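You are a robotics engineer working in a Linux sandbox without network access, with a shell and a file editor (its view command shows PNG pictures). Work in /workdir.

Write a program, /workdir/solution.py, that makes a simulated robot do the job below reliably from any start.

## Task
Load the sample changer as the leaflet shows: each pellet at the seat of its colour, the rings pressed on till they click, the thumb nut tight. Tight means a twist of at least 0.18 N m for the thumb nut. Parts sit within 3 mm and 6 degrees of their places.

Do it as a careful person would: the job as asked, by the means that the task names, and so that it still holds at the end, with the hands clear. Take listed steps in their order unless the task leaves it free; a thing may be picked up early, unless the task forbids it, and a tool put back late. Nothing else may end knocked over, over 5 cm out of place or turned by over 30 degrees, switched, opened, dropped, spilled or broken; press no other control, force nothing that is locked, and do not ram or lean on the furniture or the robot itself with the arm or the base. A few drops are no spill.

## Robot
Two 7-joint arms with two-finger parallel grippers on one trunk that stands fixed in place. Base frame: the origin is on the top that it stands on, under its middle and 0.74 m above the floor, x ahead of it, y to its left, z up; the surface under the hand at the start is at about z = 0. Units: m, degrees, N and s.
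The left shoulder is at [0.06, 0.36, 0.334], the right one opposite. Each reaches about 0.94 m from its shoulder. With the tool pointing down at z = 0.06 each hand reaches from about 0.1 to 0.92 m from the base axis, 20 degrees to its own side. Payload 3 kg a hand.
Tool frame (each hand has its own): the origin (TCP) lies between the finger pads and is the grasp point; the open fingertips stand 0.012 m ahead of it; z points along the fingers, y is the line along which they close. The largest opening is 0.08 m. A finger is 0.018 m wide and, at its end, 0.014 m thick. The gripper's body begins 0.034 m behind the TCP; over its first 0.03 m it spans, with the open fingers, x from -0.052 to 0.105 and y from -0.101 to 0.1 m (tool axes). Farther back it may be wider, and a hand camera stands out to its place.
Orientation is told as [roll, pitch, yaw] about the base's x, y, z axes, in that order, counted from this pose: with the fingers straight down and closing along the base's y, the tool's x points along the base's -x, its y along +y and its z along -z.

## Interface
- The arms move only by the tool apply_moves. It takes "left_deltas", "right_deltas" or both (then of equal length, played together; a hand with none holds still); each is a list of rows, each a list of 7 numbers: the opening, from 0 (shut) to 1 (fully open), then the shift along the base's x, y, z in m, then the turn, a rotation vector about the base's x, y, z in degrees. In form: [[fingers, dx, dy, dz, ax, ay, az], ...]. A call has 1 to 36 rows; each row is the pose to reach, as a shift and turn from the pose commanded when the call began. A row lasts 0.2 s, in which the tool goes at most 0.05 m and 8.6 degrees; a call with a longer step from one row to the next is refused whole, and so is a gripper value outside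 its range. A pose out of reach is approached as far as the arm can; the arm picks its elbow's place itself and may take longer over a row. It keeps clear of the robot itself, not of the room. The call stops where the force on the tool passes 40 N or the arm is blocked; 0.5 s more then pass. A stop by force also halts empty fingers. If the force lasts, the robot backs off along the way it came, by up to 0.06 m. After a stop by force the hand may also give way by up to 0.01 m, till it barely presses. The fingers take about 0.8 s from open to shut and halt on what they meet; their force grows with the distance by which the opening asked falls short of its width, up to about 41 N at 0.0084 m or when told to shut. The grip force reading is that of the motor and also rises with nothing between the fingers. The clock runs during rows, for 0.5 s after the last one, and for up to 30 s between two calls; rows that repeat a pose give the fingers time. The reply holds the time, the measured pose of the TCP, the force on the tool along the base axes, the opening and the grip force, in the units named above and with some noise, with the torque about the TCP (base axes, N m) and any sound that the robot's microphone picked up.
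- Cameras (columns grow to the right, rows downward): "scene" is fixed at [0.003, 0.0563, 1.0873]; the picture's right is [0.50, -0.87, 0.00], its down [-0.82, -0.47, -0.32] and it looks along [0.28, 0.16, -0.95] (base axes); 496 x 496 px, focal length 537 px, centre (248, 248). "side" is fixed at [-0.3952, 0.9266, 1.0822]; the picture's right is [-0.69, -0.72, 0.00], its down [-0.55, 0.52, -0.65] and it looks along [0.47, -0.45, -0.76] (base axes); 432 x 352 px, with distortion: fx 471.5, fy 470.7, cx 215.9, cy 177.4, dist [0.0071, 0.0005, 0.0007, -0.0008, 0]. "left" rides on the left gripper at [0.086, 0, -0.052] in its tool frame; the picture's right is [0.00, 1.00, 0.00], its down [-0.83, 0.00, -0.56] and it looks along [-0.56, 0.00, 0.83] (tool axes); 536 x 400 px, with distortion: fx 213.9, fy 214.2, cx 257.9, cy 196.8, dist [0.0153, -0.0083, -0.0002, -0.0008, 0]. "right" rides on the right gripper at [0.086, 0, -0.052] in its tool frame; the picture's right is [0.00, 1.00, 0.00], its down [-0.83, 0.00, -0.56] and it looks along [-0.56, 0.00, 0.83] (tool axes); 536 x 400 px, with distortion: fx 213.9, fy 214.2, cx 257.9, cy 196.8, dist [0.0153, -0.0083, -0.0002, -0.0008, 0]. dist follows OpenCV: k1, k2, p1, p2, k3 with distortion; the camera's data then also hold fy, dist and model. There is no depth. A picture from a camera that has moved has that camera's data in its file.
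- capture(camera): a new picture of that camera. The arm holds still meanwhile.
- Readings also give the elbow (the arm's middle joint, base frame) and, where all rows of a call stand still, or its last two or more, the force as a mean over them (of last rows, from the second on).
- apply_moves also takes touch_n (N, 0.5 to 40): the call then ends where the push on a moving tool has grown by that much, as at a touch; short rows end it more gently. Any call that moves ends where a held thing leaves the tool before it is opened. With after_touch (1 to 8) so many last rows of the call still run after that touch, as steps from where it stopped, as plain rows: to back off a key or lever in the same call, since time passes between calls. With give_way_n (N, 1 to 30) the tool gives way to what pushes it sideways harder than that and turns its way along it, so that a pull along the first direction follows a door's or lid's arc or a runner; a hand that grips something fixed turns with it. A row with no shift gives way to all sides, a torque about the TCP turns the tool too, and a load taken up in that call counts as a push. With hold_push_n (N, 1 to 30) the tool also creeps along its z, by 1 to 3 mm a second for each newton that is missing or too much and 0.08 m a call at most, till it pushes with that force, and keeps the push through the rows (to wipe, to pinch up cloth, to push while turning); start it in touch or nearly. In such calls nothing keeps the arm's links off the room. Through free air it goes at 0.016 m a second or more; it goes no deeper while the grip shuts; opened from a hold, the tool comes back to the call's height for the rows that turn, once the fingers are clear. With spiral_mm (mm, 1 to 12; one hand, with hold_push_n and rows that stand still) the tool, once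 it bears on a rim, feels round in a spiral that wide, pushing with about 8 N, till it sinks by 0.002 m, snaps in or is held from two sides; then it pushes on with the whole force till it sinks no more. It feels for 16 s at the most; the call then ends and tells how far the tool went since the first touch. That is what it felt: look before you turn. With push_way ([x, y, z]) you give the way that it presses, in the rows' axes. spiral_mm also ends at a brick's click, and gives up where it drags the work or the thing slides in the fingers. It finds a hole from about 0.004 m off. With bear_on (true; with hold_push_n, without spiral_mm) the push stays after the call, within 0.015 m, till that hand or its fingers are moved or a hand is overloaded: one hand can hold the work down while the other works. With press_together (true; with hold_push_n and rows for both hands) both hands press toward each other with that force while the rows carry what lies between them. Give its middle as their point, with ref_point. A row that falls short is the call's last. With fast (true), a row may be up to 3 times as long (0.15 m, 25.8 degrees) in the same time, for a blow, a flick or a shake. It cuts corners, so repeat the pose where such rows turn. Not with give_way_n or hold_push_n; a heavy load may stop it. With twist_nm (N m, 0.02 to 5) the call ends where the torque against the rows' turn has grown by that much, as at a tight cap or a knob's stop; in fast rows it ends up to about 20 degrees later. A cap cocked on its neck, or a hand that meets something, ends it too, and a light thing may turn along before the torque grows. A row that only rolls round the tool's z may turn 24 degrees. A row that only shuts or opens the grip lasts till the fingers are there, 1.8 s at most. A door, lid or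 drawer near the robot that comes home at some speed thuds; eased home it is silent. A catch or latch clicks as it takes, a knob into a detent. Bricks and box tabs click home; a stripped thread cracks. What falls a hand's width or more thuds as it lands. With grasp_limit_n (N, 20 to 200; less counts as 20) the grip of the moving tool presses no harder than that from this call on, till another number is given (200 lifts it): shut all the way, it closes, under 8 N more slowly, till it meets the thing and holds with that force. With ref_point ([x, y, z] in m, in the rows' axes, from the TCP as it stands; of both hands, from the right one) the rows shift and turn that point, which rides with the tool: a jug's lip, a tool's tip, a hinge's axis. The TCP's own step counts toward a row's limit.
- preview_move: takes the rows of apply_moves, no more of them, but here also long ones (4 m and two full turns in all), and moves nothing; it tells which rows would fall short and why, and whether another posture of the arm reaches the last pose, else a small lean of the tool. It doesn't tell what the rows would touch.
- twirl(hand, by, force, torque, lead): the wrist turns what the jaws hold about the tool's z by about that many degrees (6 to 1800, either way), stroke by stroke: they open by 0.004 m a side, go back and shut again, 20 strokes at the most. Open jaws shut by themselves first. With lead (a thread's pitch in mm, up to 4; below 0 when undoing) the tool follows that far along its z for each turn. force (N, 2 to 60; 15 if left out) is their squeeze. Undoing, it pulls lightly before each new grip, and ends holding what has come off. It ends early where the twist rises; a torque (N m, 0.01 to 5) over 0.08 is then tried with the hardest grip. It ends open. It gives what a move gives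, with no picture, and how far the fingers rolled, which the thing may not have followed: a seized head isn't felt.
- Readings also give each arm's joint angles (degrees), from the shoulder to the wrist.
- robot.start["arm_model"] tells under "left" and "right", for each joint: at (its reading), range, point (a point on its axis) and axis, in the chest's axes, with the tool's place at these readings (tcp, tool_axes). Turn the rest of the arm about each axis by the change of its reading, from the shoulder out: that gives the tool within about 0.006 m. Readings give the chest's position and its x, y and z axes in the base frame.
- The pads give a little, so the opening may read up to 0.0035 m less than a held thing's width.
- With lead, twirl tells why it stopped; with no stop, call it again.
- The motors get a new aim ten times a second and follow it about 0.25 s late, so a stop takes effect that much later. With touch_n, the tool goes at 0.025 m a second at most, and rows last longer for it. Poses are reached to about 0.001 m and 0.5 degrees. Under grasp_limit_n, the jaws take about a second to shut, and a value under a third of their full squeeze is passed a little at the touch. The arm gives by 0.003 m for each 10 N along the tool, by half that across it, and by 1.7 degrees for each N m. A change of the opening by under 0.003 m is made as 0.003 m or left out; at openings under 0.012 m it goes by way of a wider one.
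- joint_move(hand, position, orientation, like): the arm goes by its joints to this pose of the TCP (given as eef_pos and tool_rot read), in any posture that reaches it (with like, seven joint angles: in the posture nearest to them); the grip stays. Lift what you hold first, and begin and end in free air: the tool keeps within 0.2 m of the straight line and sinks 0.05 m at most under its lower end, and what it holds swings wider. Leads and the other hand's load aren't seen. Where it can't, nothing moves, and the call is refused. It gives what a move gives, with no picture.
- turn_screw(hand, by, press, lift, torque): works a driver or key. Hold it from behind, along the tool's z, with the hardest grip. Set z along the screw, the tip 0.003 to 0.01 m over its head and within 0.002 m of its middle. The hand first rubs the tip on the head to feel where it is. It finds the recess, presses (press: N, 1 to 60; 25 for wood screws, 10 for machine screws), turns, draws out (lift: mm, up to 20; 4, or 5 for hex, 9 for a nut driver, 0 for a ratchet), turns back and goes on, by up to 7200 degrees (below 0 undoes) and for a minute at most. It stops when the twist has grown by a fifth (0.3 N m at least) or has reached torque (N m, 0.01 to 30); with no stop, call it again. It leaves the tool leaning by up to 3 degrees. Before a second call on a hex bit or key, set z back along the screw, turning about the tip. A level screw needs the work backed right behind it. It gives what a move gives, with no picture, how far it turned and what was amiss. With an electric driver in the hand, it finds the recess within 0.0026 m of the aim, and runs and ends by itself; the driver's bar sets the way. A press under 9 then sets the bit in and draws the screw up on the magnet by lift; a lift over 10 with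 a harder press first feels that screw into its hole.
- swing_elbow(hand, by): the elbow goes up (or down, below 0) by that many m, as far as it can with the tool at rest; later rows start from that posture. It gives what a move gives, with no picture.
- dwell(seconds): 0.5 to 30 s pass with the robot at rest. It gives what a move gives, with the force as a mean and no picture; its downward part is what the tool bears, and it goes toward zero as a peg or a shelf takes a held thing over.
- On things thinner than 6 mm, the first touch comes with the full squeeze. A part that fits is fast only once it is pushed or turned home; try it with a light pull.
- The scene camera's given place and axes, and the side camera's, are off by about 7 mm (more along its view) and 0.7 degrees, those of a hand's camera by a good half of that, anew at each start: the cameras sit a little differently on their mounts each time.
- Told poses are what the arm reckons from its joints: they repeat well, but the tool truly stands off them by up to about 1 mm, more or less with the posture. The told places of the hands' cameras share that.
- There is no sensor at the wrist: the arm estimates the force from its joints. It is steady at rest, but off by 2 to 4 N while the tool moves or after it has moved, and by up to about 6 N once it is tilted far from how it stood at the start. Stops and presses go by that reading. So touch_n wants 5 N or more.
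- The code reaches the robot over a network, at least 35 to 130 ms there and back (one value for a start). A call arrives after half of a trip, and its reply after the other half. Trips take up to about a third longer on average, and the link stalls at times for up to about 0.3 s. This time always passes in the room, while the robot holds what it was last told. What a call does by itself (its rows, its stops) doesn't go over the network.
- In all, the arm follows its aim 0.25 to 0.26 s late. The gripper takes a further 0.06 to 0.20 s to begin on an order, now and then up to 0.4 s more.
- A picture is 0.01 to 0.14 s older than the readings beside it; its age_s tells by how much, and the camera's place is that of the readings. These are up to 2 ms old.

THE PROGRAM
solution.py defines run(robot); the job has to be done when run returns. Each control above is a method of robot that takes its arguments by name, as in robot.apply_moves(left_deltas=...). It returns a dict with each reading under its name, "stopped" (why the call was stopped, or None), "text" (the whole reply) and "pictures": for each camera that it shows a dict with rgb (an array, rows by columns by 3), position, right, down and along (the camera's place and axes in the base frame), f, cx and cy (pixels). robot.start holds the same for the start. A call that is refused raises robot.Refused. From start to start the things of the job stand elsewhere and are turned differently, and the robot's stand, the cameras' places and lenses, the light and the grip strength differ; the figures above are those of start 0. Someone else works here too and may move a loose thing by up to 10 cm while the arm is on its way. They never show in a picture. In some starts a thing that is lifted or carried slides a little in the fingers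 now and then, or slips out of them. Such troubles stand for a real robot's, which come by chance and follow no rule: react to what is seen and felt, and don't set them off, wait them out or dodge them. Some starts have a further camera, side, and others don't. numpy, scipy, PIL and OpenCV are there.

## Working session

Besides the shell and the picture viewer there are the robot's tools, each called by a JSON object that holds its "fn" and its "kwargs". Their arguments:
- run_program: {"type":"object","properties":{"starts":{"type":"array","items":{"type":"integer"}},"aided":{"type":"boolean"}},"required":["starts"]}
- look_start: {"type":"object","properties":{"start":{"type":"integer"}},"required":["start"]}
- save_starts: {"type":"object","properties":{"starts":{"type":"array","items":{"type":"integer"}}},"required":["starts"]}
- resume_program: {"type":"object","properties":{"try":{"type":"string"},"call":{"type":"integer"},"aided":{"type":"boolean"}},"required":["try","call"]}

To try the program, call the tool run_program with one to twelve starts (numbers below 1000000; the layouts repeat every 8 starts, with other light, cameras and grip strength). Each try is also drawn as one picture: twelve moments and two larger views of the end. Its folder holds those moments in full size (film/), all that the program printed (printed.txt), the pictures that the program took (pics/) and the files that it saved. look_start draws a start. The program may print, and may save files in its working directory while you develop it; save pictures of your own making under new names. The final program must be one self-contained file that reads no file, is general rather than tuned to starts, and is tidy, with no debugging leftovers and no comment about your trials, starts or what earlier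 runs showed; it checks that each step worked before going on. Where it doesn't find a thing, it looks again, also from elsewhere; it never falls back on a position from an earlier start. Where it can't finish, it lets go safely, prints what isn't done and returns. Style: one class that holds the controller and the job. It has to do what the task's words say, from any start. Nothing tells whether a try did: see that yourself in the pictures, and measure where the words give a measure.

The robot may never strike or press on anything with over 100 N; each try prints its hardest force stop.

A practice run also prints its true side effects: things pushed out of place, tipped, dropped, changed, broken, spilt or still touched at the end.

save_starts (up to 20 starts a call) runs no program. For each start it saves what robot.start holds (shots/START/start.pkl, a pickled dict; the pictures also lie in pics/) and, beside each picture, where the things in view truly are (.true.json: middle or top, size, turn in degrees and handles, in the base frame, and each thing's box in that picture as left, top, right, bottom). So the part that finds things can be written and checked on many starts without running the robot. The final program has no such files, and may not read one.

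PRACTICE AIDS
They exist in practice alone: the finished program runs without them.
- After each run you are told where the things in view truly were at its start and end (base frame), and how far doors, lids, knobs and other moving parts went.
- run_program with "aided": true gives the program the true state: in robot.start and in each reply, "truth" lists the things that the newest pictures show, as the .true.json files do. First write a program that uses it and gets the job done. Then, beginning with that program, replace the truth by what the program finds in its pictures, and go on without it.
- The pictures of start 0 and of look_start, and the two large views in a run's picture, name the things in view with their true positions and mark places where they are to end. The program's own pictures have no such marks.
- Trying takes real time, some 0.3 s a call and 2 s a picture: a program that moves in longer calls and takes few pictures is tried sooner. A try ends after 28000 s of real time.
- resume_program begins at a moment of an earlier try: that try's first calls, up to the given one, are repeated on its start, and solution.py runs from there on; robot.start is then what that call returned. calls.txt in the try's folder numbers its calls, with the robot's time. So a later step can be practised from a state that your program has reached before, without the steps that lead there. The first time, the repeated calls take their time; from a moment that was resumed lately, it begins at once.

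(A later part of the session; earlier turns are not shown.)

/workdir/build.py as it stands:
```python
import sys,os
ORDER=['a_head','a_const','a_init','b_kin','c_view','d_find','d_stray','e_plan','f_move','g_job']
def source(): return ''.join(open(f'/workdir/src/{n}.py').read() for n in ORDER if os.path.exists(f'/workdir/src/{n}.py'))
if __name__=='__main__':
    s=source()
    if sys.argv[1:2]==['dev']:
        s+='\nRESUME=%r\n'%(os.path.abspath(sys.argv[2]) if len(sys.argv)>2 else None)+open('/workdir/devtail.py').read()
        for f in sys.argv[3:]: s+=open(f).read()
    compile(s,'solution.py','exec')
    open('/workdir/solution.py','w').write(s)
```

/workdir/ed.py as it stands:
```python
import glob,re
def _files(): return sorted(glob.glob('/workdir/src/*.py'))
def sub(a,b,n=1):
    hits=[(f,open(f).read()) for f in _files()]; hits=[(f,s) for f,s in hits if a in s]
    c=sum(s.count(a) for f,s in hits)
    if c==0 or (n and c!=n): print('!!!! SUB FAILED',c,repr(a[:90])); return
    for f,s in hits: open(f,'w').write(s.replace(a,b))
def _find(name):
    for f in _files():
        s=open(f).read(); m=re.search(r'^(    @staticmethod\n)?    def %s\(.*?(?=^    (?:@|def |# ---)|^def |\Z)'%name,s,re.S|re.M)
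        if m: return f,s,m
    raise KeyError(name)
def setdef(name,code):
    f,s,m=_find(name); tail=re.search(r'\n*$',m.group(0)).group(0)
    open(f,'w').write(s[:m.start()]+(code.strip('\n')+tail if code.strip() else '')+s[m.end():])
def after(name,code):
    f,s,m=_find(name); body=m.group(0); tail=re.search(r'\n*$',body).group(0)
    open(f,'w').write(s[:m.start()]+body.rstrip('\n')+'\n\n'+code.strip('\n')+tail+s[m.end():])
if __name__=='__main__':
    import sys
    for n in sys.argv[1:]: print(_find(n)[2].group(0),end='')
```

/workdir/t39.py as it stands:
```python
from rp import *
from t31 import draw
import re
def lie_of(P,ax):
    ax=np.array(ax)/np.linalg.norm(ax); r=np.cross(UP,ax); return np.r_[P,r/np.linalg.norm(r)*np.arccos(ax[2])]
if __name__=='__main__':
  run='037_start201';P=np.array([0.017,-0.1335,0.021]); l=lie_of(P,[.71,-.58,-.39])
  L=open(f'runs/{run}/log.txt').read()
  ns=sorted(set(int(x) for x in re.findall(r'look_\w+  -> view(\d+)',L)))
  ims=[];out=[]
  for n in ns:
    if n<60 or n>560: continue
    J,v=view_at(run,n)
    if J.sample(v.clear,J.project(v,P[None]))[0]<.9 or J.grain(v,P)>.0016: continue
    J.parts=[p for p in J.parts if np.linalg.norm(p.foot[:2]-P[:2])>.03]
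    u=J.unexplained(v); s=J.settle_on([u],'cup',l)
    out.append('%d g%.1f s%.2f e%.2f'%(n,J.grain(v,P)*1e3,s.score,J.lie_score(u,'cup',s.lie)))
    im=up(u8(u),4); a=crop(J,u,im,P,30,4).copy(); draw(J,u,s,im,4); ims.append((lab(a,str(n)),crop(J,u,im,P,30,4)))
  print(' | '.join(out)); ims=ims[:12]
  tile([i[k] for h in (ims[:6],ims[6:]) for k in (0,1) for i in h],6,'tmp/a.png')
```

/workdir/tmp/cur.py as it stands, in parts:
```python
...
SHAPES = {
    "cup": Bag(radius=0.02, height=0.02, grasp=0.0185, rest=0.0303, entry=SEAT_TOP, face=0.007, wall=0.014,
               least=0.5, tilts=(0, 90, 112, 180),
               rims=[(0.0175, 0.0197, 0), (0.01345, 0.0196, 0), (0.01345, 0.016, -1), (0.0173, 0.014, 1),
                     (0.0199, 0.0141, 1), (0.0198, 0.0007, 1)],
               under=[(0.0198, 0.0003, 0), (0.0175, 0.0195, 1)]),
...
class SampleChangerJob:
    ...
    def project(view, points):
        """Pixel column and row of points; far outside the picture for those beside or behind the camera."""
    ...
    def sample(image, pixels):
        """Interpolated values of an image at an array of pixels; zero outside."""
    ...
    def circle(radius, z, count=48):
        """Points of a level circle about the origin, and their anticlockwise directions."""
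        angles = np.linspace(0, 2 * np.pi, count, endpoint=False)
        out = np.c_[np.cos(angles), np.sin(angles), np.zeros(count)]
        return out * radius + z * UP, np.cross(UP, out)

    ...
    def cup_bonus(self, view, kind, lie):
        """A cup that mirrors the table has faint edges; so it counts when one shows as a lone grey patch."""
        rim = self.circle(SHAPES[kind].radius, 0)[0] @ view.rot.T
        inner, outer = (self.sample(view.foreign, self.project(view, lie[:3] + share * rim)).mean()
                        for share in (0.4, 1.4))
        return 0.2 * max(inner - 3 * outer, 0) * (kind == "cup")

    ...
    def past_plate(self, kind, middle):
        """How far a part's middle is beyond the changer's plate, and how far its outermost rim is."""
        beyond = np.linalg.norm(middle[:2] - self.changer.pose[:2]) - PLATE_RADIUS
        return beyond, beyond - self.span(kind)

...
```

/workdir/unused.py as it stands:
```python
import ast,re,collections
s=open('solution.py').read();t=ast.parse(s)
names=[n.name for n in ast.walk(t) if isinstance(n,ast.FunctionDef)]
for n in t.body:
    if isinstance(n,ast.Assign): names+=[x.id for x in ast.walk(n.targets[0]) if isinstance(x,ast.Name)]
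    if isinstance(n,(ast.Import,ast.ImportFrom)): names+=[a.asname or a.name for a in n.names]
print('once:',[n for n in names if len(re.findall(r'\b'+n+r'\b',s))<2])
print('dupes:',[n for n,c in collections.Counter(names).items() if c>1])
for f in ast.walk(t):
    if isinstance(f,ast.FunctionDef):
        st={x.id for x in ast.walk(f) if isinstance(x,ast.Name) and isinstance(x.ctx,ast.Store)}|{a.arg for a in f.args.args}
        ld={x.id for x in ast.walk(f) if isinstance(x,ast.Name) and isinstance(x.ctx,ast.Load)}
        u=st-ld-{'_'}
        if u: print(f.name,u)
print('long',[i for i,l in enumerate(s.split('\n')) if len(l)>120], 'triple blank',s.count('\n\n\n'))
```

```bash
cd /workdir && cat src/g_job.py | sed -n 1,330p
```

```text
    # ---------------------------------------------------------------- taking parts

    @staticmethod
    def sites_of(kind):
        return list(SEATS) if kind in ("cup", "pellet", "ring") else [STUD]

    def belongs(self, part, site):
        return part.kind != "pellet" or part.colour == self.changer.colours[site]

    def colour_at(self, kind, site):
        return self.changer.colours[site] if kind == "pellet" else None

    @staticmethod
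    def span(kind):
        """The greatest radius of a part."""
        return COVER_RADIUS if kind == "cover" else SHAPES[kind].radius

    def place_of(self, kind, site):
        """Where the middle of a part's foot is to be."""
        pose = self.changer.pose
        return np.r_[(pose if site == STUD else self.seat_centres(pose)[site])[:2], SHAPES[kind].rest]

    def grips_for(self, kind):
        """The grips that a part can be taken with: the upright one first, last those with the pads' edges."""
        shape = SHAPES[kind]
        grips = [(0, 0, shape.grasp)]
        grips += [(degrees, 0, shape.grasp + 0.002) for degrees in (-15, 15, -30, 30, -45)]
        grips += [(30, 0.005, shape.grasp + 0.002), (-45, -0.005, shape.grasp + 0.002)]
        grips += [(degrees, 0.0135 * np.sign(degrees), max(shape.wall + 0.002, 0.0165))
                  for degrees in (12, 19, 27, -47, -54)]
        return [np.r_[self.turn("y", np.radians(degrees)) @ [ahead, 0, -height], np.radians(degrees)]
                for degrees, ahead, height in grips]

    def off_centre(self, grip):
        """Whether the pads hold a part only with their edges."""
        return abs((grip[:3] @ self.turn("y", grip[3]))[0]) > 0.009

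    def fit_to_place(self, kind, grip):
        """Whether a grip will do to put a part in its place; the nut takes an upright hand."""
        return not self.off_centre(grip) and (kind != "nut" or abs(grip[3]) < 0.05)

    def ways_to_take(self, arm, part, grip):
        opening = 2 * SHAPES[part.kind].radius + 0.014
        return self.approaches(arm, part.foot, grip, opening, PICK_RISE, Bag(kind=part.kind, grip=grip), part, True)

    def ways_to_place(self, arm, held, site, loaded=True):
        """The approaches to a site; for the nut, those are cheap that leave the hand room to turn."""
        shape = SHAPES[held.kind]
        rise = max(shape.entry + 0.03 - shape.rest, 0.045)
        ways = self.approaches(arm, self.place_of(held.kind, site), held.grip, 2 * shape.radius + 0.008, rise, held,
                               "nut")
        if held.kind == "nut":
            rolls = (cdist(ways.top[:, :6], ways.top[:, :6]) < 1e-6).sum(1) / len(self.rolled(arm, arm.q[None]))
            ways.cost += 12 * (1 - rolls) + 4 * loaded * (1 - self.winding(arm, ways.top) / 3.2).clip(0)
        return ways

    def ways_on_to(self, arm, part, grip, site):
        """The ways to take a part, with the cost of going on from each to its site."""
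        ways = self.ways_to_take(arm, part, grip)
        later = self.ways_to_place(arm, Bag(kind=part.kind, grip=grip), site)
        ways.cost += (self.distances(ways.top, later.top) + later.cost).min(1, initial=12)
        return ways

    def placing_costs(self, kind, site, grips):
        """Per arm and grip, what it costs to put a part at a site."""
        return np.array([[self.ways_to_place(arm, Bag(kind=kind, grip=grip), site).cost.min(initial=np.inf)
                          if self.fit_to_place(kind, grip) else np.inf for grip in grips]
                         for arm in self.arms.values()])

    def wanted_parts(self, kind, sites):
        """The known parts for these sites; searches the table while there is none."""
        for count in range(12):
            parts = [part for part in self.parts if part.kind == kind and any(self.belongs(part, s) for s in sites)]
            if parts:
                return parts
            if count == 6:
                self.unseen[:] = 1
            self.take_stock(self.look_elsewhere())
        self.miss(kind, self.colour_at(kind, sites[0]), self.place_of(kind, STUD))
        self.unseen[:] = 1
        raise RuntimeError(f"no {kind} is to be seen standing on the table")

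    def choose(self, kind, sites):
        """The arm, the part, the grip and the site that suit best for the next move.

        A part that one grip can't both take and place is set down on the way for another.
        """
        def costs_of(parts, sites, grips):
            take = np.array([[[self.ways_to_take(arm, part, grip).cost.min(initial=60) + 0.8 * (arm.pos[2] > 0.24)
                               + 30 * max(0.1 - part.score, 0) for grip in grips] for arm in arms] for part in parts])
            place = np.array([self.placing_costs(kind, site, grips) for site in sites])
            place = np.minimum(place, 7 + place.min((1, 2), keepdims=True)).clip(0, 60)
            return take[:, None] + place + [(index > 0) + index / 3 for index in range(len(grips))]

        parts, arms, grips = self.wanted_parts(kind, sites), list(self.arms.values()), self.grips_for(kind)
        costs = costs_of(parts, sites, grips[:1])
        least = costs.min((2, 3)) + 200 * ~np.array([[self.belongs(part, site) for site in sites] for part in parts])
        i, j = min(zip(*linear_sum_assignment(least)), key=lambda pair: least[pair])
        costs = costs[i, j] if least[i, j] < 5.5 else costs_of([parts[i]], [sites[j]], grips)[0, 0]
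        if costs.min() > 9 and self.make_room(parts[i]):
            return self.choose(kind, sites)
        if costs.min() >= 60:
            self.lose_track(parts[i])
            raise RuntimeError(f"no hand can get at the {kind}")
        arm, grip = np.unravel_index(costs.argmin(), costs.shape)
        return arms[arm], parts[i], grips[grip], sites[j]

    def tool_for(self, arm, grip, foot):
        """The pose of the tool, facing as it does now, in which a gripped part stands upright at a place."""
        rot = self.attitude(np.arctan2(-arm.rot[0, 1], arm.rot[1, 1]), -grip[3])
        return foot - rot @ TOOL_DOWN @ grip[:3], rot

    def lose_track(self, part):
        """Forgets a part; the second time at one place, it counts as lying there in some other way."""
        self.parts = [known for known in self.parts if known is not part]
        self.suspect(part.foot)
        if any(old.kind == part.kind and np.linalg.norm(old.foot - part.foot) < 0.04 for old in self.forgotten):
            self.miss(part.kind, part.colour, part.foot)
        self.forgotten.append(part)

    def take(self, arm, part, grip, site):
        """Picks a part up; raises if it isn't where it was seen, or isn't caught."""
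        kind, shape = part.kind, SHAPES[part.kind]
        opening = 2 * shape.radius + 0.014
        for _ in range(3):
            planned = part.foot.copy()
            self.set_fingers(arm, opening)
            self.go(arm, self.ways_on_to(arm, part, grip, site))
            above = self.look(arm.name)
            self.take_stock(above)
            if part.kind != kind or not self.belongs(part, site):
                raise RuntimeError(f"what was taken for a {kind} is another part")
            found = self.match_part(above, kind, part.foot, 9)
            if not found or found.score < 0:
                self.lose_track(part)
                raise RuntimeError(f"the {kind} isn't where it was seen")
            part.foot, _ = self.locate(above, kind, found.foot, 0.0056)
            if np.linalg.norm(part.foot - planned) < 0.008:
                break
        pos, rot = self.tool_for(arm, grip, part.foot)
        top, start = pos - PICK_RISE * rot[:, 2], arm.q
        if not self.come_down(arm, pos, rot):
            self.shun(arm, start)
            self.reach(arm, top)
            raise RuntimeError(f"the fingers didn't get round the {kind}")
        foot, support = self.locate(self.close_up(self.look(arm.name)), kind, part.foot, 0.0048)
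        if support > 0.25:
            self.set_fingers(arm, 0)
        if abs(arm.width - 2 * shape.radius + 0.001) > 0.004:
            self.shun(arm, start)
            self.set_fingers(arm, opening)
            self.reach(arm, top)
            raise RuntimeError(f"the {kind} wasn't caught")
        offset = ((foot if support > 0.4 else part.foot) - arm.pos) @ arm.rot @ TOOL_DOWN
        self.parts = [known for known in self.parts if known is not part]
        arm.held = Bag(kind=kind, colour=part.colour, grip=np.r_[offset * [1, 0, 1], grip[3]], width=2 * shape.radius,
                       site=site, tries=0, stray=None)
        self.reach(arm, top, within=0.005, step=0.015)

    # ---------------------------------------------------------------- putting parts in place

    def sight_grip(self, arm, view):
        grip, support = self.measure_grip(view, arm.held)
        if support > 0.35:
            arm.held.grip = grip
        return support > 0.35

    def let_go(self, arm, rise):
        """Opens the fingers a little and draws them straight up."""
        held, arm.held = arm.held, None
        self.set_fingers(arm, held.width + 0.008)
        self.reach(arm, arm.pos + rise * UP, within=0.004, step=0.015)

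    def footing(self, held):
        """The grip by which a held part is set on the table: as upright as the hand can, with the fingers clear."""
        lean = np.clip(held.grip[3], *LEANS) if held.stray else held.grip[3]
        up = self.turn("y", lean) @ UP
        middle = self.held_points(held.grip, SHAPES[held.kind].height / 2 * UP[None])[0]
        tilt = np.pi / 2 if held.stray and held.stray.by_faces else abs(held.grip[3] - lean)
        height = max(self.middle_height(held.kind, tilt), LOWEST_TCP - 0.002 + middle @ up)
        return np.r_[middle - height * up, lean]

    def set_aside(self, arm):
        """Stands the held part on a free spot, where it can be taken with the grip that suits its site best."""
        held = arm.held
        grips = self.grips_for(held.kind)
        costs = self.placing_costs(held.kind, held.site, grips) + np.arange(len(grips))
        taker, grip = np.unravel_index(costs.argmin(), costs.shape)
        taker, grip = self.arms[HANDS[taker]], grips[grip]
        size = self.span(held.kind)
        home = np.r_[self.changer.pose[:2] - self.slid[:2], PLATE_RADIUS, 0]
        columns, spots = np.vstack([self.columns(), home]), self.cells * [1, 1, 0]
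        room = np.minimum((cdist(spots[:, :2], columns[:, :2]) - columns[:, 2]).min(1) - 0.02,
                          cdist(spots, spots[~self.bare]).min(1, initial=1)) - size
        spots = spots[(room > 0.025) & self.on_table(spots, size + 0.06)]
        handy = sum(abs(np.linalg.norm((spots - each.shoulder)[:, :2], axis=1) - 0.42) for each in (arm, taker))
        for spot in spots[np.argsort(handy + 0.4 * np.linalg.norm(spots - arm.pos, axis=1))][:120:3]:
            part = Bag(kind=held.kind, colour=held.colour, foot=spot, score=0.2, missed=0, error=0.003)
            ways = self.approaches(arm, spot, self.footing(held), held.width + 0.008, PICK_RISE, held)
            if ways.cost.min(initial=9) < 4 and self.ways_to_take(taker, part, grip).cost.min(initial=9) < 3.5:
                break
        else:
            raise RuntimeError(f"there is no free spot for the {held.kind}")
        self.go(arm, ways)
        view = self.look(arm.name)
        if not held.stray:
            self.sight_grip(arm, view)
        self.take_stock(view)
        if any(np.linalg.norm((known.foot - spot)[:2]) < size + 0.04 for known in self.parts):
            raise RuntimeError("the free spot is taken")
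        pos, rot = self.tool_for(arm, self.footing(held), spot)
        self.reach(arm, pos + 0.012 * UP, rot, touch_n=TOUCH_FORCE)
        self.move(arm, pos - 0.005 * UP, step=0.0015, touch_n=TOUCH_FORCE)
        self.let_go(arm, PICK_RISE)
        if held.stray:
            self.miss(held.kind, held.colour, spot)
        else:
            self.parts.append(part)

    def line_up(self, arm, site):
        """Brings the held part over its site and measures both; tells whether this arm can put it there."""
        held = arm.held
        for _ in range(4):
            ways = self.ways_to_place(arm, held, site)
            if not len(ways.cost) or not self.fit_to_place(held.kind, held.grip):
                return False
            planned, lean = self.place_of(held.kind, site), held.grip[3]
            self.go(arm, ways)
            view = self.look(arm.name)
            if not self.sight_grip(arm, view):
                self.shun(arm, arm.q)
                return False
            if not self.follow_changer(view):
                self.search_changer(arm)
            elif np.linalg.norm(self.place_of(held.kind, site) - planned) < 0.005 and abs(held.grip[3] - lean) < 0.06:
                return True
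        raise RuntimeError("the changer isn't where it was seen")

    def lower(self, arm, pos, depth):
        """Lowers the held part till the tool is within depth of a place; feels for the way in if it stops short."""
        for _ in range(3):
            if arm.pos[2] > pos[2] + 0.018:
                if not self.move(arm, arm.pos - 0.011 * UP, step=0.0012, touch_n=TOUCH_FORCE)["stopped"]:
                    self.move(arm, np.r_[arm.pos[:2], pos[2] + 0.004], step=0.004, touch_n=TOUCH_FORCE)
            if arm.pos[2] < pos[2] + 0.018:
                self.move(arm, np.r_[arm.pos[:2], pos[2] - 0.004], step=0.0012, touch_n=TOUCH_FORCE)
            if arm.pos[2] < pos[2] + depth:
                return True
            self.move(arm, hold_push_n=10, spiral_mm=3, push_way=[0, 0, -1])
            if arm.pos[2] < pos[2] + depth:
                return True
        return False

    def come_down(self, arm, pos, rot):
        """Brings the tool down to a place by touch, and makes up on the last stretch for its drift to the side."""
        short = pos + (0.012 * UP if arm.held else -0.028 * rot[:, 2])
        if not self.reach(arm, short, rot, within=0.003, touch_n=TOUCH_FORCE):
            return False
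        stopped = self.move(arm, pos + 0.3 * (arm.pos - short), step=0.003, touch_n=TOUCH_FORCE)["stopped"]
        return np.linalg.norm(arm.pos - pos) < (0.002 if stopped else 0.003)

    def place(self, arm):
        """Puts the held part in its place, or aside for another grip."""
        held, shape = arm.held, SHAPES[arm.held.kind]
        held.tries += 1
        if held.stray or held.tries > 3 or not self.line_up(arm, held.site):
            return self.set_aside(arm)
        pos, rot = self.tool_for(arm, held.grip, self.place_of(held.kind, held.site))
        top, start, clicks = arm.pos.copy(), arm.q, self.clicks
        entry = pos + (shape.entry - shape.rest) * UP
        if not self.come_down(arm, entry + 0.003 * UP, rot):
            self.shun(arm, start)
            self.reach(arm, top)
            raise RuntimeError(f"the {held.kind} didn't get down to its place")
        if held.kind == "nut":
            home = self.start_thread(arm, entry)
        else:
            home = self.lower(arm, pos, 0.0045 if held.kind == "ring" else 0.002)
        if not home and self.clicks == clicks:
            self.reach(arm, np.r_[arm.pos[:2], top[2]], step=0.01)
            raise RuntimeError(f"the {held.kind} didn't go home")
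        if held.kind == "ring" and self.clicks == clicks:
            self.push(arm)
        self.let_go(arm, top[2] - arm.pos[2])
        self.sites[held.site].append(held.kind)
        self.inspect(self.look(arm.name), held.kind, held.site)
        if held.kind == "ring" and self.clicks == clicks:
            self.press_ring(held.site)

    def push(self, arm):
        """Presses down with the force that a ring needs to click, and eases off again."""
        self.move(arm, arm.pos - 0.02 * UP, step=0.0015, touch_n=SNAP_FORCE)
        self.move(arm, arm.pos + 0.002 * UP)

    def press_ring(self, site):
        """Presses a ring that lies on its cup home with the fingertips."""
        shape, clicks = SHAPES["ring"], self.clicks
        grip = np.array([0, 0, -shape.height - 0.012, 0])
        for _ in range(3):
            place = self.place_of("ring", site)
            arm, ways = self.cheapest({name: self.approaches(arm, place + 0.008 * UP, grip, 0.022, 0.04)
                                       for name, arm in self.arms.items()})
            self.set_fingers(arm, 0.022)
            self.go(arm, ways)
            top = arm.pos.copy()
            self.follow_changer(self.look(arm.name))
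            pos, rot = self.tool_for(arm, grip, self.place_of("ring", site))
            self.come_down(arm, pos + 0.007 * UP, rot)
            self.push(arm)
            self.reach(arm, top, step=0.015)
            if self.clicks > clicks or self.inspect(self.look(arm.name), "ring", site)[2] < place[2] + 0.001:
                return
        self.sites[site].remove("ring")
        raise RuntimeError("a ring doesn't click")

    def start_thread(self, arm, entry):
        """Sets the nut on the stud and gives it a first turn under a light push; tells whether it took."""
        self.move(arm, np.r_[arm.pos[:2], entry[2] - 0.006], step=0.001, touch_n=6)
        if abs(arm.pos[2] - entry[2] + 0.001) > 0.0025:
            return False
        axis = arm.rot @ TOOL_DOWN @ arm.held.grip[:3] * [1, 1, 0]
        turn = self.turn("z", -min(self.winding(arm, arm.q[None])[0] - 0.15, 3.0))
        self.move(arm, rot=turn @ arm.rot, hold_push_n=5, ref_point=axis.tolist())
        return True

    @staticmethod
    def winding(arm, q):
        """How far the last joint can still turn the tool clockwise, seen from above."""
        return q[:, 6] - arm.low[6] if arm.name == "left" else arm.high[6] - q[:, 6]
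```

```bash
cd /workdir && cat src/g_job.py | sed -n 330,660p
```

```text
        return q[:, 6] - arm.low[6] if arm.name == "left" else arm.high[6] - q[:, 6]

    def tighten(self):
        """Runs the nut down till it resists twice in a row while it sits on the cover's hub."""
        shape, grip = SHAPES["nut"], self.grips_for("nut")[0]
        opening, twist, resisted = 2 * shape.radius + 0.012, LEAST_TWIST, 0
        ways = {name: self.ways_to_place(arm, Bag(kind="nut", grip=grip), STUD, loaded=False)
                for name, arm in self.arms.items()}
        arm = min(self.arms.values(), key=lambda arm: ways[arm.name].cost.min(initial=np.inf) + 8 * arm.pos[2])
        self.set_fingers(arm, opening)
        self.go(arm, ways[arm.name])
        top = arm.pos.copy()
        foot = self.inspect(self.look(arm.name), "nut", STUD)
        pos, rot = self.tool_for(arm, grip, np.r_[self.changer.pose[:2], foot[2]])
        if self.come_down(arm, pos, rot):
            self.set_fingers(arm, 0)
            twist = np.clip(TWIST_PER_SQUEEZE * arm.squeeze, LEAST_TWIST, MOST_TWIST)
            turns = (foot[2] - shape.rest) / THREAD_PITCH
            while turns > -2.5 and resisted < 2:
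                by = 30 if resisted else 360 if turns > 1.5 else 120
                reply = self.read(self.robot.twirl(hand=arm.name, by=by, force=15, torque=float(twist),
                                                   lead=THREAD_PITCH * 1000))
                arm.fingers = arm.width / FULL_OPENING
                resisted = resisted + 1 if "twist" in str(reply["stopped"]) else 0
                turns -= max(reply.get("fingers rolled", by), 20) / 360
                pos[2] = shape.rest + shape.grasp + max(turns, 0) * THREAD_PITCH
                if np.linalg.norm(arm.pos - pos) > 0.0015:
                    self.move(arm, pos, self.tool_for(arm, grip, foot)[1], touch_n=TOUCH_FORCE)
        self.set_fingers(arm, opening)
        self.reach(arm, np.r_[arm.pos[:2], top[2]], step=0.015)
        self.tight = resisted == 2 and self.inspect(self.look(arm.name), "nut", STUD)[2] < shape.rest + 0.002
        if not self.tight:
            raise RuntimeError("the nut isn't tight yet")

    def shows(self, view, kind, site):
        """Where a view shows the foot of a part that is in its place, or None."""
        place = self.place_of(kind, site)
        rises = np.arange(0, 0.0101 if kind == "nut" else 0.0041, 0.002)
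        foot, support = max((self.fit_part([view], kind, place + rise * UP, (0.0005, 0.0005, 0.002))
                             for rise in rises), key=lambda fit: fit[1])
        right = kind != "pellet" or self.colour_of(view, kind, foot) == self.changer.colours[site]
        return foot if support > 0.35 and right and np.linalg.norm((foot - place)[:2]) < 0.0025 else None

    def inspect(self, view, kind, site):
        """Where the foot of a part that was put in place shows; raises if further views don't show it either."""
        views = [view]
        while True:
            self.follow_changer(views[-1])
            foot = self.shows(views[-1], kind, site)
            if foot is not None:
                return foot
            if len(views) == 3:
                break
            views.append(self.look_at(self.changer.pose, views))
        self.sites[site].remove(kind)
        self.miss(kind, self.colour_at(kind, site), self.place_of(kind, site))
        raise RuntimeError(f"the {kind} doesn't show in its place")

    # ---------------------------------------------------------------- getting a lost part back

    def track_down(self, lost):
        """How a lost part lies, and the views that show it: looks closely where it was lost, then all over."""
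        place, views = lost.place, []
        for _ in range(24):
            view = self.look_elsewhere() if place is None else self.look_at(place, views)
            self.follow_changer(view)
            self.unseen *= 1 - self.chances(view)
            views.append(self.unexplained(view))
            views[-1].guesses = self.guess_lies(views[-1], lost)
            stray = self.find_stray(views, lost.kind) if place is None or len(views) > 1 else None
            if stray and (place is None or np.linalg.norm(stray.lie[:2] - place[:2]) > 0.05):
                place, views = stray.lie[:3], views[-1:] * (place is not None)
            elif stray and (len(views) == 3 or stray.score > SHAPES[lost.kind].least + 0.15):
                return stray, views
            elif place is None or len(views) == 3:
                if place is not None and place is not lost.place:
                    lost.duds = np.vstack([lost.duds, place])
                place, views = None, []
        self.missing.pop(0)
        raise RuntimeError(f"the lost {lost.kind} isn't to be seen")

    def recover(self):
        """Deals with a lost part as it lies: in a place of its own, upright on the table, or any other way."""
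        lost = self.missing[0]
        kind, (stray, views) = lost.kind, self.track_down(lost)
        sites = [site for site in self.open_sites(kind) if self.belongs(lost, site)]
        foot = stray.lie[:3] - SHAPES[kind].height / 2 * stray.axis
        if stray.tilt < 0.25 and foot[2] < CARD_TOP + 0.003:
            self.missing.pop(0)
            return self.parts.append(Bag(kind=kind, colour=lost.colour, foot=foot, score=0.2, missed=0, error=0.001))
        for site in sites if stray.tilt < 0.12 else []:
            miss = foot - self.place_of(kind, site)
            if np.linalg.norm(miss[:2]) < 0.0025 and miss[2] < {"ring": 0.006, "nut": 0.011}.get(kind, 0.002):
                self.missing.pop(0)
                self.sites[site].append(kind)
                self.inspect(views[-1].whole, kind, site)
                return self.press_ring(site) if kind == "ring" else None
        self.rescue(lost, stray, views, (sites or self.sites_of(kind))[0])

    def holds_for(self, stray):
        """How a stray part can be held: round its wall, with its top toward an axis, or else by its two faces."""
        shape = SHAPES[stray.kind]
        holds = [Bag(axis=axis, width=2 * shape.radius, by_faces=False,
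                     offset=axis * (shape.grasp - shape.height / 2) * (axis[2] > -0.4))
                 for axis in [stray.axis] + [-stray.axis] * (stray.kind in EITHER_WAY_UP)]
        holds.append(Bag(axis=stray.axis, width=shape.height, by_faces=True, offset=0.6 * shape.radius * UP))
        for hold in holds:
            hold.offset[2] = max(hold.offset[2], stray.base + LOWEST_TCP - stray.lie[2])
        return holds

    def ways_to_stray(self, arm, stray, hold):
        """The approaches that suit a hold; those are cheap after which the part can be stood upright."""
        found = []
        for lean in (LEANS[0], -0.7, -0.35, 0.0, 0.27, LEANS[1]):
            ways = self.approaches(arm, stray.lie[:3] + hold.offset, np.r_[0, 0, 0, lean], hold.width + 0.011,
                                   PICK_RISE, slant=True)
            ahead, across, up = (hold.axis @ self.tool_pose(arm, ways.bottom)[1] @ TOOL_DOWN).T
            askew = np.hypot(ahead, up) if hold.by_faces else abs(across)
            beyond = 2.2 if hold.by_faces else abs(np.arctan2(ahead, up) - np.arctan2(ahead, up).clip(*LEANS))
            ways.cost += 12 * askew + 8 * beyond + 2 * abs(lean)
            found.append([each[askew < 0.3] for each in (ways.top, ways.bottom, ways.cost)])
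        top, bottom, cost = map(np.concatenate, zip(*found))
        return Bag(top=top, bottom=bottom, cost=cost)

    def rescue(self, lost, stray, views, site):
        """Picks up a part that lies on the changer or has fallen over."""
        kind = lost.kind
        plans = [(hold, *self.cheapest({name: self.ways_to_stray(arm, stray, hold) for name, arm in self.arms.items()}))
                 for hold in self.holds_for(stray)]
        hold, arm, ways = min(plans, key=lambda plan: plan[2].cost.min(initial=np.inf))
        if not len(ways.cost):
            lost.duds = np.vstack([lost.duds, stray.lie[:3]])
            raise RuntimeError(f"no hand can get at the stray {kind}")
        self.set_fingers(arm, hold.width + 0.011)
        self.go(arm, ways)
        top, start = arm.pos.copy(), arm.q
        lost.place = self.settle_on(views + [self.unexplained(self.look(arm.name))], kind, stray.lie).lie[:3]
        goal = lost.place + hold.offset
        self.come_down(arm, goal, arm.rot)
        arrived = np.linalg.norm(arm.pos - goal) < (0.7 * SHAPES[kind].radius if hold.by_faces else 0.004)
        if arrived:
            self.set_fingers(arm, 0)
        if abs(arm.width - hold.width + 0.001) > 0.004:
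            if arrived and stray.score < SHAPES[kind].least:
                lost.duds = np.vstack([lost.duds, lost.place])
            self.shun(arm, start)
            self.set_fingers(arm, hold.width + 0.011)
            self.reach(arm, top)
            raise RuntimeError(f"the stray {kind} wasn't caught")
        middle, axis = (each @ arm.rot @ TOOL_DOWN for each in (lost.place - arm.pos, hold.axis))
        lean = 0.0 if hold.by_faces else np.arctan2(axis[0], axis[2])
        grip = np.r_[middle * [1, 0, 1] - self.turn("y", lean) @ UP * SHAPES[kind].height / 2, lean]
        self.missing.pop(0)
        arm.held = Bag(kind=kind, colour=lost.colour, grip=grip, width=hold.width, site=site, tries=0, stray=hold)
        self.reach(arm, top, within=0.005, step=0.015)

    def review(self):
        """Makes sure that a part which fell near the changer knocked nothing out of its seat."""
        sites = [site for site in SEATS if self.sites[site] and "cover" not in self.sites[STUD]]
        view = self.look_at(self.changer.pose) if sites else None
        for site in sites:
            self.inspect(view, self.sites[site][-1], site)
        self.disturbed = False

    # ---------------------------------------------------------------- making room

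    def taking_cost(self, part, grips):
        return min(self.ways_to_take(arm, part, grip).cost.min(initial=60)
                   for arm in self.arms.values() for grip in grips)

    def ways_to_slide(self, shift):
        """The arm and its approaches to the stud with which the changer can be slid by a shift, or None."""
        centre = np.r_[self.changer.pose[:2], 0]
        way = centre + np.outer(np.linspace(0.3, 1, 4), shift)
        columns = self.loose_columns()
        local = (way - self.leaflet.foot) @ self.leaflet.axes
        if ((cdist(way[:, :2], columns[:, :2]) < columns[:, 2] + PLATE_RADIUS + 0.006).any()
                or ((local[:, 0] > -0.12) & (abs(local[:, 1]) < LEAFLET_SIZE[0] / 2 + 0.12)).any()
                or self.under_robot(way[-1:], PLATE_RADIUS + 0.01).any()
                or not self.on_table(way[-1], PLATE_RADIUS)):
            return None
        options = {}
        for name, arm in self.arms.items():
            ways = self.approaches(arm, centre, STUD_GRIP, STUD_OPENING, PICK_RISE)
            if len(ways.top):
                end = self.follow(arm, ways.bottom, shift)
                spare = self.gaps(arm, end, STUD_OPENING, working=True)[0]
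                ways.cost += np.where((spare > 0.005) & (self.leeway(arm, end) > 0.06), self.strain(arm, end), 99)
            options[name] = ways
        arm, ways = self.cheapest(options)
        good = ways.cost < 20
        return (arm, Bag(top=ways.top[good], bottom=ways.bottom[good], cost=ways.cost[good])) if good.any() else None

    def make_room(self, part):
        """Slides the changer away from a part that it hems in, if that helps; tells whether it did."""
        home, grips = self.changer.pose, self.grips_for(part.kind)
        away = np.r_[home[:2] - part.foot[:2], 0]
        if np.linalg.norm(away) > 0.24 or self.slid.any():
            return False
        best, least = None, self.taking_cost(part, grips) - 2
        for length in (0.045, 0.075, 0.105):
            for angle in np.radians([0, -25, 25, -50, 50, -75, 75]):
                shift = self.turn("z", angle) @ away * length / np.linalg.norm(away)
                if 30 * length < least and self.ways_to_slide(shift):
                    self.changer.pose = home + np.r_[shift, 0]
                    cost = self.taking_cost(part, grips) + 30 * length
                    self.changer.pose = home
                    if cost < least - 0.5:
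                        best, least = shift, cost
        if best is not None:
            self.hemmed = part
            self.slide_changer(best)
        return best is not None

    def slide_changer(self, shift):
        """Takes the changer by its stud and slides it along the table."""
        plan = self.ways_to_slide(shift)
        if plan is None:
            raise RuntimeError("the changer has no room to slide")
        arm, ways = plan
        self.set_fingers(arm, STUD_OPENING)
        self.go(arm, ways)
        view, planned = self.look(arm.name), self.changer.pose
        self.take_stock(view)
        if not self.follow_changer(view):
            self.search_changer(arm)
        if np.linalg.norm((self.changer.pose - planned)[:2]) > 0.01 or not self.ways_to_slide(shift):
            raise RuntimeError("things aren't where they were seen")
        pos, rot = self.tool_for(arm, STUD_GRIP, np.r_[self.changer.pose[:2], 0])
        if self.come_down(arm, pos, rot):
            self.set_fingers(arm, 0)
            start = arm.pos.copy()
            if arm.width > 0.004:
                self.move(arm, start + shift, step=0.004, touch_n=SLIDE_FORCE)
            self.set_fingers(arm, STUD_OPENING)
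            gone = (arm.pos - start) * [1, 1, 0]
            self.slid, self.changer.pose = self.slid + gone, self.changer.pose + np.r_[gone, 0]
        self.reach(arm, arm.pos + PICK_RISE * UP, within=0.004, step=0.015)
        if not self.follow_changer(self.look(arm.name)):
            self.search_changer(arm)

    def slide_back(self):
        """Returns the changer to where it stood, as far as there is room."""
        for share in (1, 0.8, 0.6):
            if self.ways_to_slide(-share * self.slid):
                self.slide_changer(-share * self.slid)
                if share == 1 and np.linalg.norm(self.slid) > 0.015:
                    raise RuntimeError("the changer isn't back in its place")
                break
        self.slid = np.zeros(3)

    # ---------------------------------------------------------------- the job

    def open_sites(self, kind):
        return [site for site in self.sites_of(kind) if kind not in self.sites[site]]

    def advance(self):
        """Takes the next move: first what a setback calls for, then the first open step of the leaflet."""
        if self.changer is None:
            return self.survey()
        for arm in self.arms.values():
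            if not arm.calibrated:
                return self.calibrate_hand(arm)
            if arm.held:
                return self.place(arm)
        if self.missing:
            return self.recover()
        if self.disturbed:
            return self.review()
        if self.slid.any() and not any(part is self.hemmed for part in self.parts):
            return self.slide_back()
        for kind in SHAPES:
            if self.open_sites(kind):
                return self.take(*self.choose(kind, self.open_sites(kind)))
        return self.tighten()

    def attempt(self, action, *arguments):
        """Runs an action; reports a setback instead of raising it, and tells whether there was none."""
        try:
            action(*arguments)
        except (RuntimeError, ValueError, self.robot.Refused) as setback:
            print(f"Setback: {setback}.")
            return False
        return True

    def lay_down(self, arm):
        """Lowers a held part where it is till it touches something, and lets go of it."""
        top = arm.pos[2]
        self.move(arm, np.r_[arm.pos[:2], LOWEST_TCP - 0.005], step=0.01, touch_n=TOUCH_FORCE)
        self.let_go(arm, top - arm.pos[2])

    def stand_clear(self, arm):
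        q = self.free_stations(arm, 0.26)
        if not self.travel(arm, q, self.strain(arm, q)):
            self.move(arm, arm.pos + 0.05 * UP, touch_n=TOUCH_FORCE)

    def withdraw(self):
        """Puts down what a hand still holds and takes the hands well clear of the table."""
        for arm in self.arms.values():
            for action in (self.set_aside, self.set_aside, self.lay_down):
                if arm.held:
                    self.attempt(action, arm)
            if arm.pos[2] < 0.24 and self.changer is not None:
                self.attempt(self.stand_clear, arm)

    def run(self):
        """Works on till the nut is tight, or till too many moves in a row have put no further part in place."""
        most = fruitless = 0
        while not self.tight and fruitless < PATIENCE:
            fruitless += 1 if self.attempt(self.advance) else 3
            if sum(map(len, self.sites)) > most:
                most, fruitless = most + 1, 0
        if self.slid.any() and not any(arm.held for arm in self.arms.values()):
            self.attempt(self.slide_back)
        self.withdraw()
        if self.tight:
            print("The sample changer is loaded and the thumb nut is tight.")
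        else:
            undone = [f"{len(self.open_sites(kind))} x {kind}" for kind in SHAPES if self.open_sites(kind)]
            print(f"Giving up. Not done: {', '.join(undone + ['tightening the nut'])}.")


def run(robot):
    SampleChangerJob(robot).run()
```

```bash
cd /workdir && cat > e26.py <<'EOF'
from ed import *
setdef('cup_bonus', '''    def cup_bonus(self, view, kind, lie):
        """A cup that mirrors the table has faint edges; so it counts whether one shows as a lone grey patch."""
        rim = self.circle(SHAPES[kind].radius, 0)[0] @ view.rot.T
        inner, outer = (self.sample(view.foreign, self.project(view, lie[:3] + share * rim)).mean()
                        for share in (0.4, 1.4))
        return (0.35 * max(inner - 3 * outer, 0) - 0.15 * (self.past_plate(kind, lie)[1] > 0)) * (kind == "cup")
''')
EOF
python e26.py; python ed.py cup_bonus; python build.py dev >/dev/null && time python t42.py 2>&1 | fold -w 3000
```

```text
    def cup_bonus(self, view, kind, lie):
        """A cup that mirrors the table has faint edges; so it counts whether one shows as a lone grey patch."""
        rim = self.circle(SHAPES[kind].radius, 0)[0] @ view.rot.T
        inner, outer = (self.sample(view.foreign, self.project(view, lie[:3] + share * rim)).mean()
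                        for share in (0.4, 1.4))
        return (0.35 * max(inner - 3 * outer, 0) - 0.15 * (self.past_plate(kind, lie)[1] > 0)) * (kind == "cup")

037_start201 | 15:2 T0.95(0.20) | 70:2 T0.58(0.10) | 70:3 T0.62(0.13) | 87:1 F[ 0.32 -0.01  0.02]0.52(-0.03) | 111:1 F[ 0.38 -0.3   0.02]0.53(0.00) | 127:1 F[0.11 0.14 0.02]0.46(-0.10) | 251:2 T0.46(-0.04) | 257:2 F[ 0.34 -0.25  0.07]0.47(0.00) | 257:3 T0.66(0.06) | 278:1 F[0.1  0.12 0.02]0.50(-0.13) | 302:3 T0.44(0.01) | 310:2 F[ 0.29 -0.07  0.02]0.44(-0.04) | 315:3 T0.46(0.01) | 333:1 T1.06(0.20) | 361:1 F[0.11 0.14 0.02]0.51(-0.07) | 485:1 F[ 0.28 -0.04  0.02]0.49(-0.15) | 511:1 T1.05(0.20) | 519:2 T0.89(0.20) | 519:3 T0.89(0.20) | 539:2 F[0.13 0.15 0.02]0.46(-0.07) | 556:1 F[0.11 0.14 0.02]0.48(-0.02) | 582:1 F[ 1.04 -0.5   0.02]0.47(-0.15) | 645:2 T0.62(0.11) | 645:3 T0.72(0.13) | 686:2 T0.89(0.20)
036_start201 | 165:2 T0.69(0.11) | 165:3 T0.66(0.09) | 177:1 T0.79(0.18) | 182:2 T0.68(0.10) | 182:3 T0.73(0.14) | 200:3 F[ 0.67 -0.2   0.02]0.54(-0.12) | 213:1 T0.80(0.15) | 220:3 T0.62(0.08) | 251:2 T1.11(0.20) | 294:1 F[0.12 0.15 0.02]0.52(-0.08) | 347:2 T0.44(0.02)
real	4m2.726s
user	4m23.212s
sys	0m4.590s
```

```bash
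cd /workdir && cat rt.sh; head -30 t37.py; head -30 t41.py; cat build.py; cat devtail.py | head -120
```

```text
export OMP_NUM_THREADS=1 OPENBLAS_NUM_THREADS=1; (python t_route.py 0 1 2 3 > tmp/r1.txt 2>&1 & sleep 1; python t_route.py 4 5 6 7 > tmp/r2.txt 2>&1; wait); cat tmp/r1.txt tmp/r2.txt | cut -c1-${1:-600}
from rp import *
from t30 import CASES
CASES=[('036_start201','cup','grey',(165,169,173),(0.147,-0.035,0.02)),('036_start201','cup','grey',(182,187,191),(0.147,-0.035,0.02)),('036_start201','cup','grey',(251,256),(-.1275,-.0958,0.01)),('036_start201','cup','grey',(365,369,375),(0,0,0))]+CASES
for run,kind,col,ns,true in CASES:
    vs=[];lost=Bag(kind=kind,colour=col,duds=np.zeros((0,3)));t=time.time()
    for n in ns:
        J,v=view_at(run,n); J.parts=[p for p in J.parts if np.linalg.norm(p.foot[:2]-true[:2])>.03]
        if run.startswith('036'): J.sites=[[],[],['cup'],['cup'],['cup'],[]]
        u=J.unexplained(v); u.guesses=J.guess_lies(u,lost); vs.append(u)
    o=[]
    for w in (vs,vs[:2],vs[:1]):
        s=J.find_stray(w,kind); o.append(s and '%.2f %s %s'%(s.score,np.round((s.lie[:3]-true)*1e3).astype(int),np.round(s.axis,2)))
    print(kind,ns[0],*o,'%.0fs'%(time.time()-t),sep=' | ')
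from rp import *
from t39 import lie_of
A=([0.017,-0.1335,0.021],[.71,-.58,-.39]);B=([0.147,-0.035,0.02],[.67,.64,-.37])
SETS=[('037_start201',*A,(70,75,80)),('037_start201',*A,(263,267)),('037_start201',*A,(519,525,529)),('036_start201',*B,(165,169,173)),('036_start201',*B,(182,187,191)),
('036_start201',[-.1275,-.0958,0.01],[0.01,0,-1],(251,256)),('025_start104',[.427,.662,.02],[.76,.65,0],(44,48,53)),('026_start104',[.307,.274,.046],[0.01,0,1],(30,34,38))]
if not os.path.exists('tmp/sets.pkl'):
    D=[]
    for run,P,ax,ns in SETS:
        vs=[]
        for n in ns:
            J,v=view_at(run,n); J.parts=[p for p in J.parts if np.linalg.norm(p.foot[:2]-P[:2])>.03]; vs.append(v)
        J.robot=None; D.append((vars(J),vs,np.array(P),np.array(ax)/np.linalg.norm(ax)))
    pickle.dump(D,open('tmp/sets.pkl','wb'))
def load_sets():
    for s,vs,P,ax in pickle.load(open('tmp/sets.pkl','rb')):
        J=SampleChangerJob.__new__(SampleChangerJob);vars(J).update(s); yield J,vs,P,ax
def field(v,hp,k,floor,lum=1):
    root=np.sqrt(v.smooth.clip(0)+6); lg=np.log(v.smooth+4)
    if hp: root=root-cv2.GaussianBlur(root,(0,0),hp)
    x=np.dstack([lum*root,k*(lg[...,2]-lg[...,0])])
    g=cv2.Sobel(x,-1,1,0,scale=1/8)+1j*cv2.Sobel(x,-1,0,1,scale=1/8); f=(g**2).sum(2)
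    return (f/(abs(f)+floor**2)).astype(np.complex64)
if __name__=='__main__':
  U=SHAPES['cup'].under
  for name,args,under in (('v0',(0,0,.2),U),('v0 ns',(0,0,.2),[U[0],U[2]]),('hp3',(3,0,.15),U),('hp2',(2,0,.1),U),('hp3 k6',(3,6,.15),U),('hp3 k6 ns',(3,6,.15),[U[0],U[2]]),('hp2 k12',(2,12,.15),U),('tint',(0,10,.2,0),U),('k10 f.4',(0,10,.4),U)):
    SHAPES['cup'].under=under; out=[]
    for J,vs,P,ax in load_sets():
        us=[];lost=Bag(kind='cup',colour='grey',duds=np.zeros((0,3)))
        for v in vs:
            v.flow=field(v,*args); u=J.unexplained(v); us.append(u)
import sys,os
ORDER=['a_head','a_const','a_init','b_kin','c_view','d_find','d_stray','e_plan','f_move','g_job']
def source(): return ''.join(open(f'/workdir/src/{n}.py').read() for n in ORDER if os.path.exists(f'/workdir/src/{n}.py'))
if __name__=='__main__':
    s=source()
    if sys.argv[1:2]==['dev']:
        s+='\nRESUME=%r\n'%(os.path.abspath(sys.argv[2]) if len(sys.argv)>2 else None)+open('/workdir/devtail.py').read()
        for f in sys.argv[3:]: s+=open(f).read()
    compile(s,'solution.py','exec')
    open('/workdir/solution.py','w').write(s)


# ======== development harness ========
import pickle as _pk, time as _tm, traceback as _tb, os as _os
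np.set_printoptions(suppress=True, linewidth=250, precision=4)
_LOG = [None]
def _w(*a):
    if _LOG[0]: print(*a, file=_LOG[0], flush=True)
def _f(x, d=0):
    if isinstance(x, Bag):
        if hasattr(x, 'shoulder'): return x.name
        if hasattr(x, 'image'): return 'view%s' % getattr(x, 'n', '')
        if hasattr(x, 'top'): return 'ways(%d,%s)' % (len(x.cost), np.round(x.cost.min(initial=99), 1))
        return '{' + ' '.join('%s=%s' % (k, _f(v)) for k, v in vars(x).items()) + '}'
    if isinstance(x, np.ndarray): return str(np.round(x, 4)).replace('\n', '') if x.size < 11 else 'arr%s' % (x.shape,)
    if isinstance(x, (list, tuple)): return '(' + ', '.join(_f(v) for v in x[:7]) + ')'
    if isinstance(x, (float, np.floating)): return '%.4g' % x
    return str(x)[:200]
class _Rec:
    def __init__(s, robot):
        s.r = robot; s.start = robot.start; s.Refused = robot.Refused; s.n = 0; s.pics = 0
        s.f = open('rec.pkl', 'wb') if type(robot).__name__ != 'Replay' else None
        s.dump('start', {}, robot.start)
    def dump(s, name, kw, o):
        if s.f is None: return
        if isinstance(o, dict):
            o = dict(o); o['pictures'] = {k: dict(p, rgb=cv2.imencode('.png', p['rgb'])[1]) for k, p in o.get('pictures', {}).items()}
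        _pk.dump((name, kw, o), s.f); s.f.flush()
    def __getattr__(s, name):
        def call(**kw):
            s.n += 1; t = _tm.time()
            try: o = getattr(s.r, name)(**kw)
            except s.Refused as e:
                s.dump(name, kw, str(e)); _w('   #%d %s REFUSED %s' % (s.n, name, e)); raise
            s.dump(name, kw, o)
            h = kw.get('hand') or ('left' if 'left_deltas' in kw else 'right' if 'right_deltas' in kw else None)
            if h:
                rows = kw.get(h + '_deltas')
                a = ('n%d g%.2f d%s' % (len(rows), rows[-1][0], np.round(np.array(rows[-1][1:4]) * 1e3, 1)) if rows else
                     'dq%s' % np.round(np.array(o[h + '_joint angles']) - kw['like']).astype(int) if 'like' in kw else '')
                opt = {k: v for k, v in kw.items() if k not in ('hand', h + '_deltas', 'like', 'position', 'orientation')}
                ex = {k: v for k, v in o.items() if not k.startswith(('left_', 'right_', 'chest')) and k not in ('text', 'time', 'pictures', 'stopped', 'truth') and 'allow' not in k}
                _w('   #%d t%.0f r%.1f %s %s %s %s -> %s %s F%s w%.4f %s %s' % (s.n, o['time'], _tm.time() - t, name[:5], h[0], a, opt or '',
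                   np.round(np.array(o[h + '_eef_pos']) * 1e3, 1), np.array(o[h + '_tool_rot']), np.array(o[h + '_ft_force']), o[h + '_gripper_width'], 'STOP ' + str(o['stopped']) if o['stopped'] else '', ex or ''))
            return o
        return call
def _wrap(name, enter=False):
    fn = getattr(SampleChangerJob, name, None)
    if fn is None: return
    def g(self, *a, **k):
        t = _tm.process_time()
        if enter: _w('>', name, _f(a))
        try: r = fn(self, *a, **k)
        except RuntimeError as e:
            _w('!', name, e); raise
        if name == 'look': r.n = self.robot.n; return r
        if name == 'take_stock':
            _w(' =', name, _f(a), a[0].name, {k: sum(p.kind == k for p in self.parts) for k in SHAPES}); return r
        if name == 'survey':
            _w(' = table', _f(self.table), 'leaflet', _f(self.leaflet), 'changer', _f(self.changer))
            for p in self.parts: _w('     ', _f(p))
        if name == 'calibrate': _w('     cal', _f(a[0].calibration))
        if name == 'route' and r is not None: return r
        if not enter or r is not None: _w(' =', name, '' if enter else _f(a[:2]), '->', _f(r) if name != 'route' else r and len(r), 'cpu%.1f' % (_tm.process_time() - t))
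        return r
    setattr(SampleChangerJob, name, g)
for _n in 'survey take place set_aside calibrate_hand tighten press_ring search_changer make_way look_elsewhere look_at make_room slide_changer slide_back recover rescue review lay_down'.split(): _wrap(_n, True)
for _n in 'look take_stock choose fit_part fit_changer measure_grip calibrate route inspect find_stray'.split(): _wrap(_n)
_attempt = SampleChangerJob.attempt
def _att(self, action, *a):
    def act(*a):
        try: action(*a)
        except ValueError: _w(_tb.format_exc()); raise
    return _attempt(self, act, *a)
SampleChangerJob.attempt = _att
_choose = SampleChangerJob.choose
def _saving(self, *a):
    if self.robot.f is not None:
        _pk.dump({k: v for k, v in vars(self).items() if k not in ('robot', 'survey', 'place')}, open('state%d.pkl' % self.robot.n, 'wb'))
        _w('state', self.robot.n)
    return _choose(self, *a)
SampleChangerJob.choose = _saving
_spot = SampleChangerJob.spot_changer
def _quiet(self, *a, **k):
    f, _LOG[0] = _LOG[0], None
    try: return _spot(self, *a, **k)
    finally: _LOG[0] = f
SampleChangerJob.spot_changer = _quiet
def run(robot):
    _LOG[0] = open('log.txt', 'w'); t = _tm.time()
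    rec = _Rec(robot)
    try:
        if RESUME:
            job = SampleChangerJob.__new__(SampleChangerJob); job.missing = []; job.forgotten = []; job.disturbed = False; job.hemmed = None; job.slid = np.zeros(3); vars(job).update(_pk.load(open(RESUME, 'rb'))); job.robot = rec
            job.survey = lambda: None
        else:
            job = SampleChangerJob(rec)
        globals().get('mischief', SampleChangerJob.run)(job)
    except BaseException:
        _w(_tb.format_exc()); print(_tb.format_exc()[-600:])
    print('calls', rec.n, 'real %.0f cpu %.0f' % (_tm.time() - t, _tm.process_time()))
```

```bash
cd /workdir && export OMP_NUM_THREADS=1 && timeout 550 python t37.py 2>&1 | cut -c1-260
```

```text
cup | 165 | 0.66 [1 0 0] [ 0.67  0.65 -0.36] | 0.69 [1 0 1] [ 0.68  0.63 -0.37] | 0.60 [ 1 -2  3] [ 0.7   0.61 -0.37] | 7s
cup | 182 | 0.73 [1 0 0] [ 0.67  0.64 -0.37] | 0.68 [0 0 2] [ 0.66  0.65 -0.38] | 0.69 [0 1 4] [ 0.65  0.66 -0.37] | 7s
cup | 251 | 1.11 [ 0  0 -1] [ 0.02  0.   -1.  ] | 1.11 [ 0  0 -1] [ 0.02  0.   -1.  ] | 1.09 [ 0 -1 -2] [ 0.02  0.02 -1.  ] | 4s
cup | 365 | None | None | 0.48 [122 147  20] [ 0.73 -0.68 -0.04] | 5s
cup | 44 | 0.73 [ 0  0 -1] [ 0.77  0.64 -0.  ] | 0.64 [ 1 -1 -1] [ 0.79  0.61 -0.  ] | 0.57 [ -9 -87   2] [-0.91  0.01 -0.41] | 7s
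ring | 90 | 0.87 [0 0 0] [ 0.01  0.01 -1.  ] | 0.87 [0 0 0] [ 0.    0.01 -1.  ] | 0.86 [0 0 0] [ 0.01  0.01 -1.  ] | 5s
pellet | 120 | 0.99 [0 0 0] [0.01 0.   1.  ] | 0.99 [0 0 0] [0.01 0.   1.  ] | 0.99 [0 0 0] [0.03 0.03 1.  ] | 3s
spacer | 150 | 0.92 [0 0 1] [0.83 0.55 0.02] | 0.90 [0 0 1] [0.83 0.55 0.  ] | 0.88 [0 1 1] [0.83 0.56 0.04] | 4s
cup | 30 | 0.71 [ 0  0 -1] [-0.02  0.01  1.  ] | 0.68 [0 0 0] [-0.01 -0.    1.  ] | 0.72 [-1 -2 -4] [-0.06  0.02  1.  ] | 18s
pellet | 57 | 0.81 [0 0 1] [-0.01  0.09  1.  ] | 0.66 [-1  1 10] [-0.01  0.03  1.  ] | 0.68 [-3 -2  9] [-0.46  0.63  0.63] | 8s
cup | 111 | 0.73 [105  27   0] [-0.01 -0.01  1.  ] | 0.73 [104  27   0] [ 0.01 -0.02  1.  ] | 0.69 [104  27  -3] [-0.    0.03  1.  ] | 18s
```

```bash
cd /workdir && python build.py && python unused.py; python build.py dev
```

```text
once: ['__init__']
dupes: ['run', 'advance', 'image_of']
rolled {'self'}
seat_centres {'self'}
holds_for {'self'}
long [] triple blank 3
```

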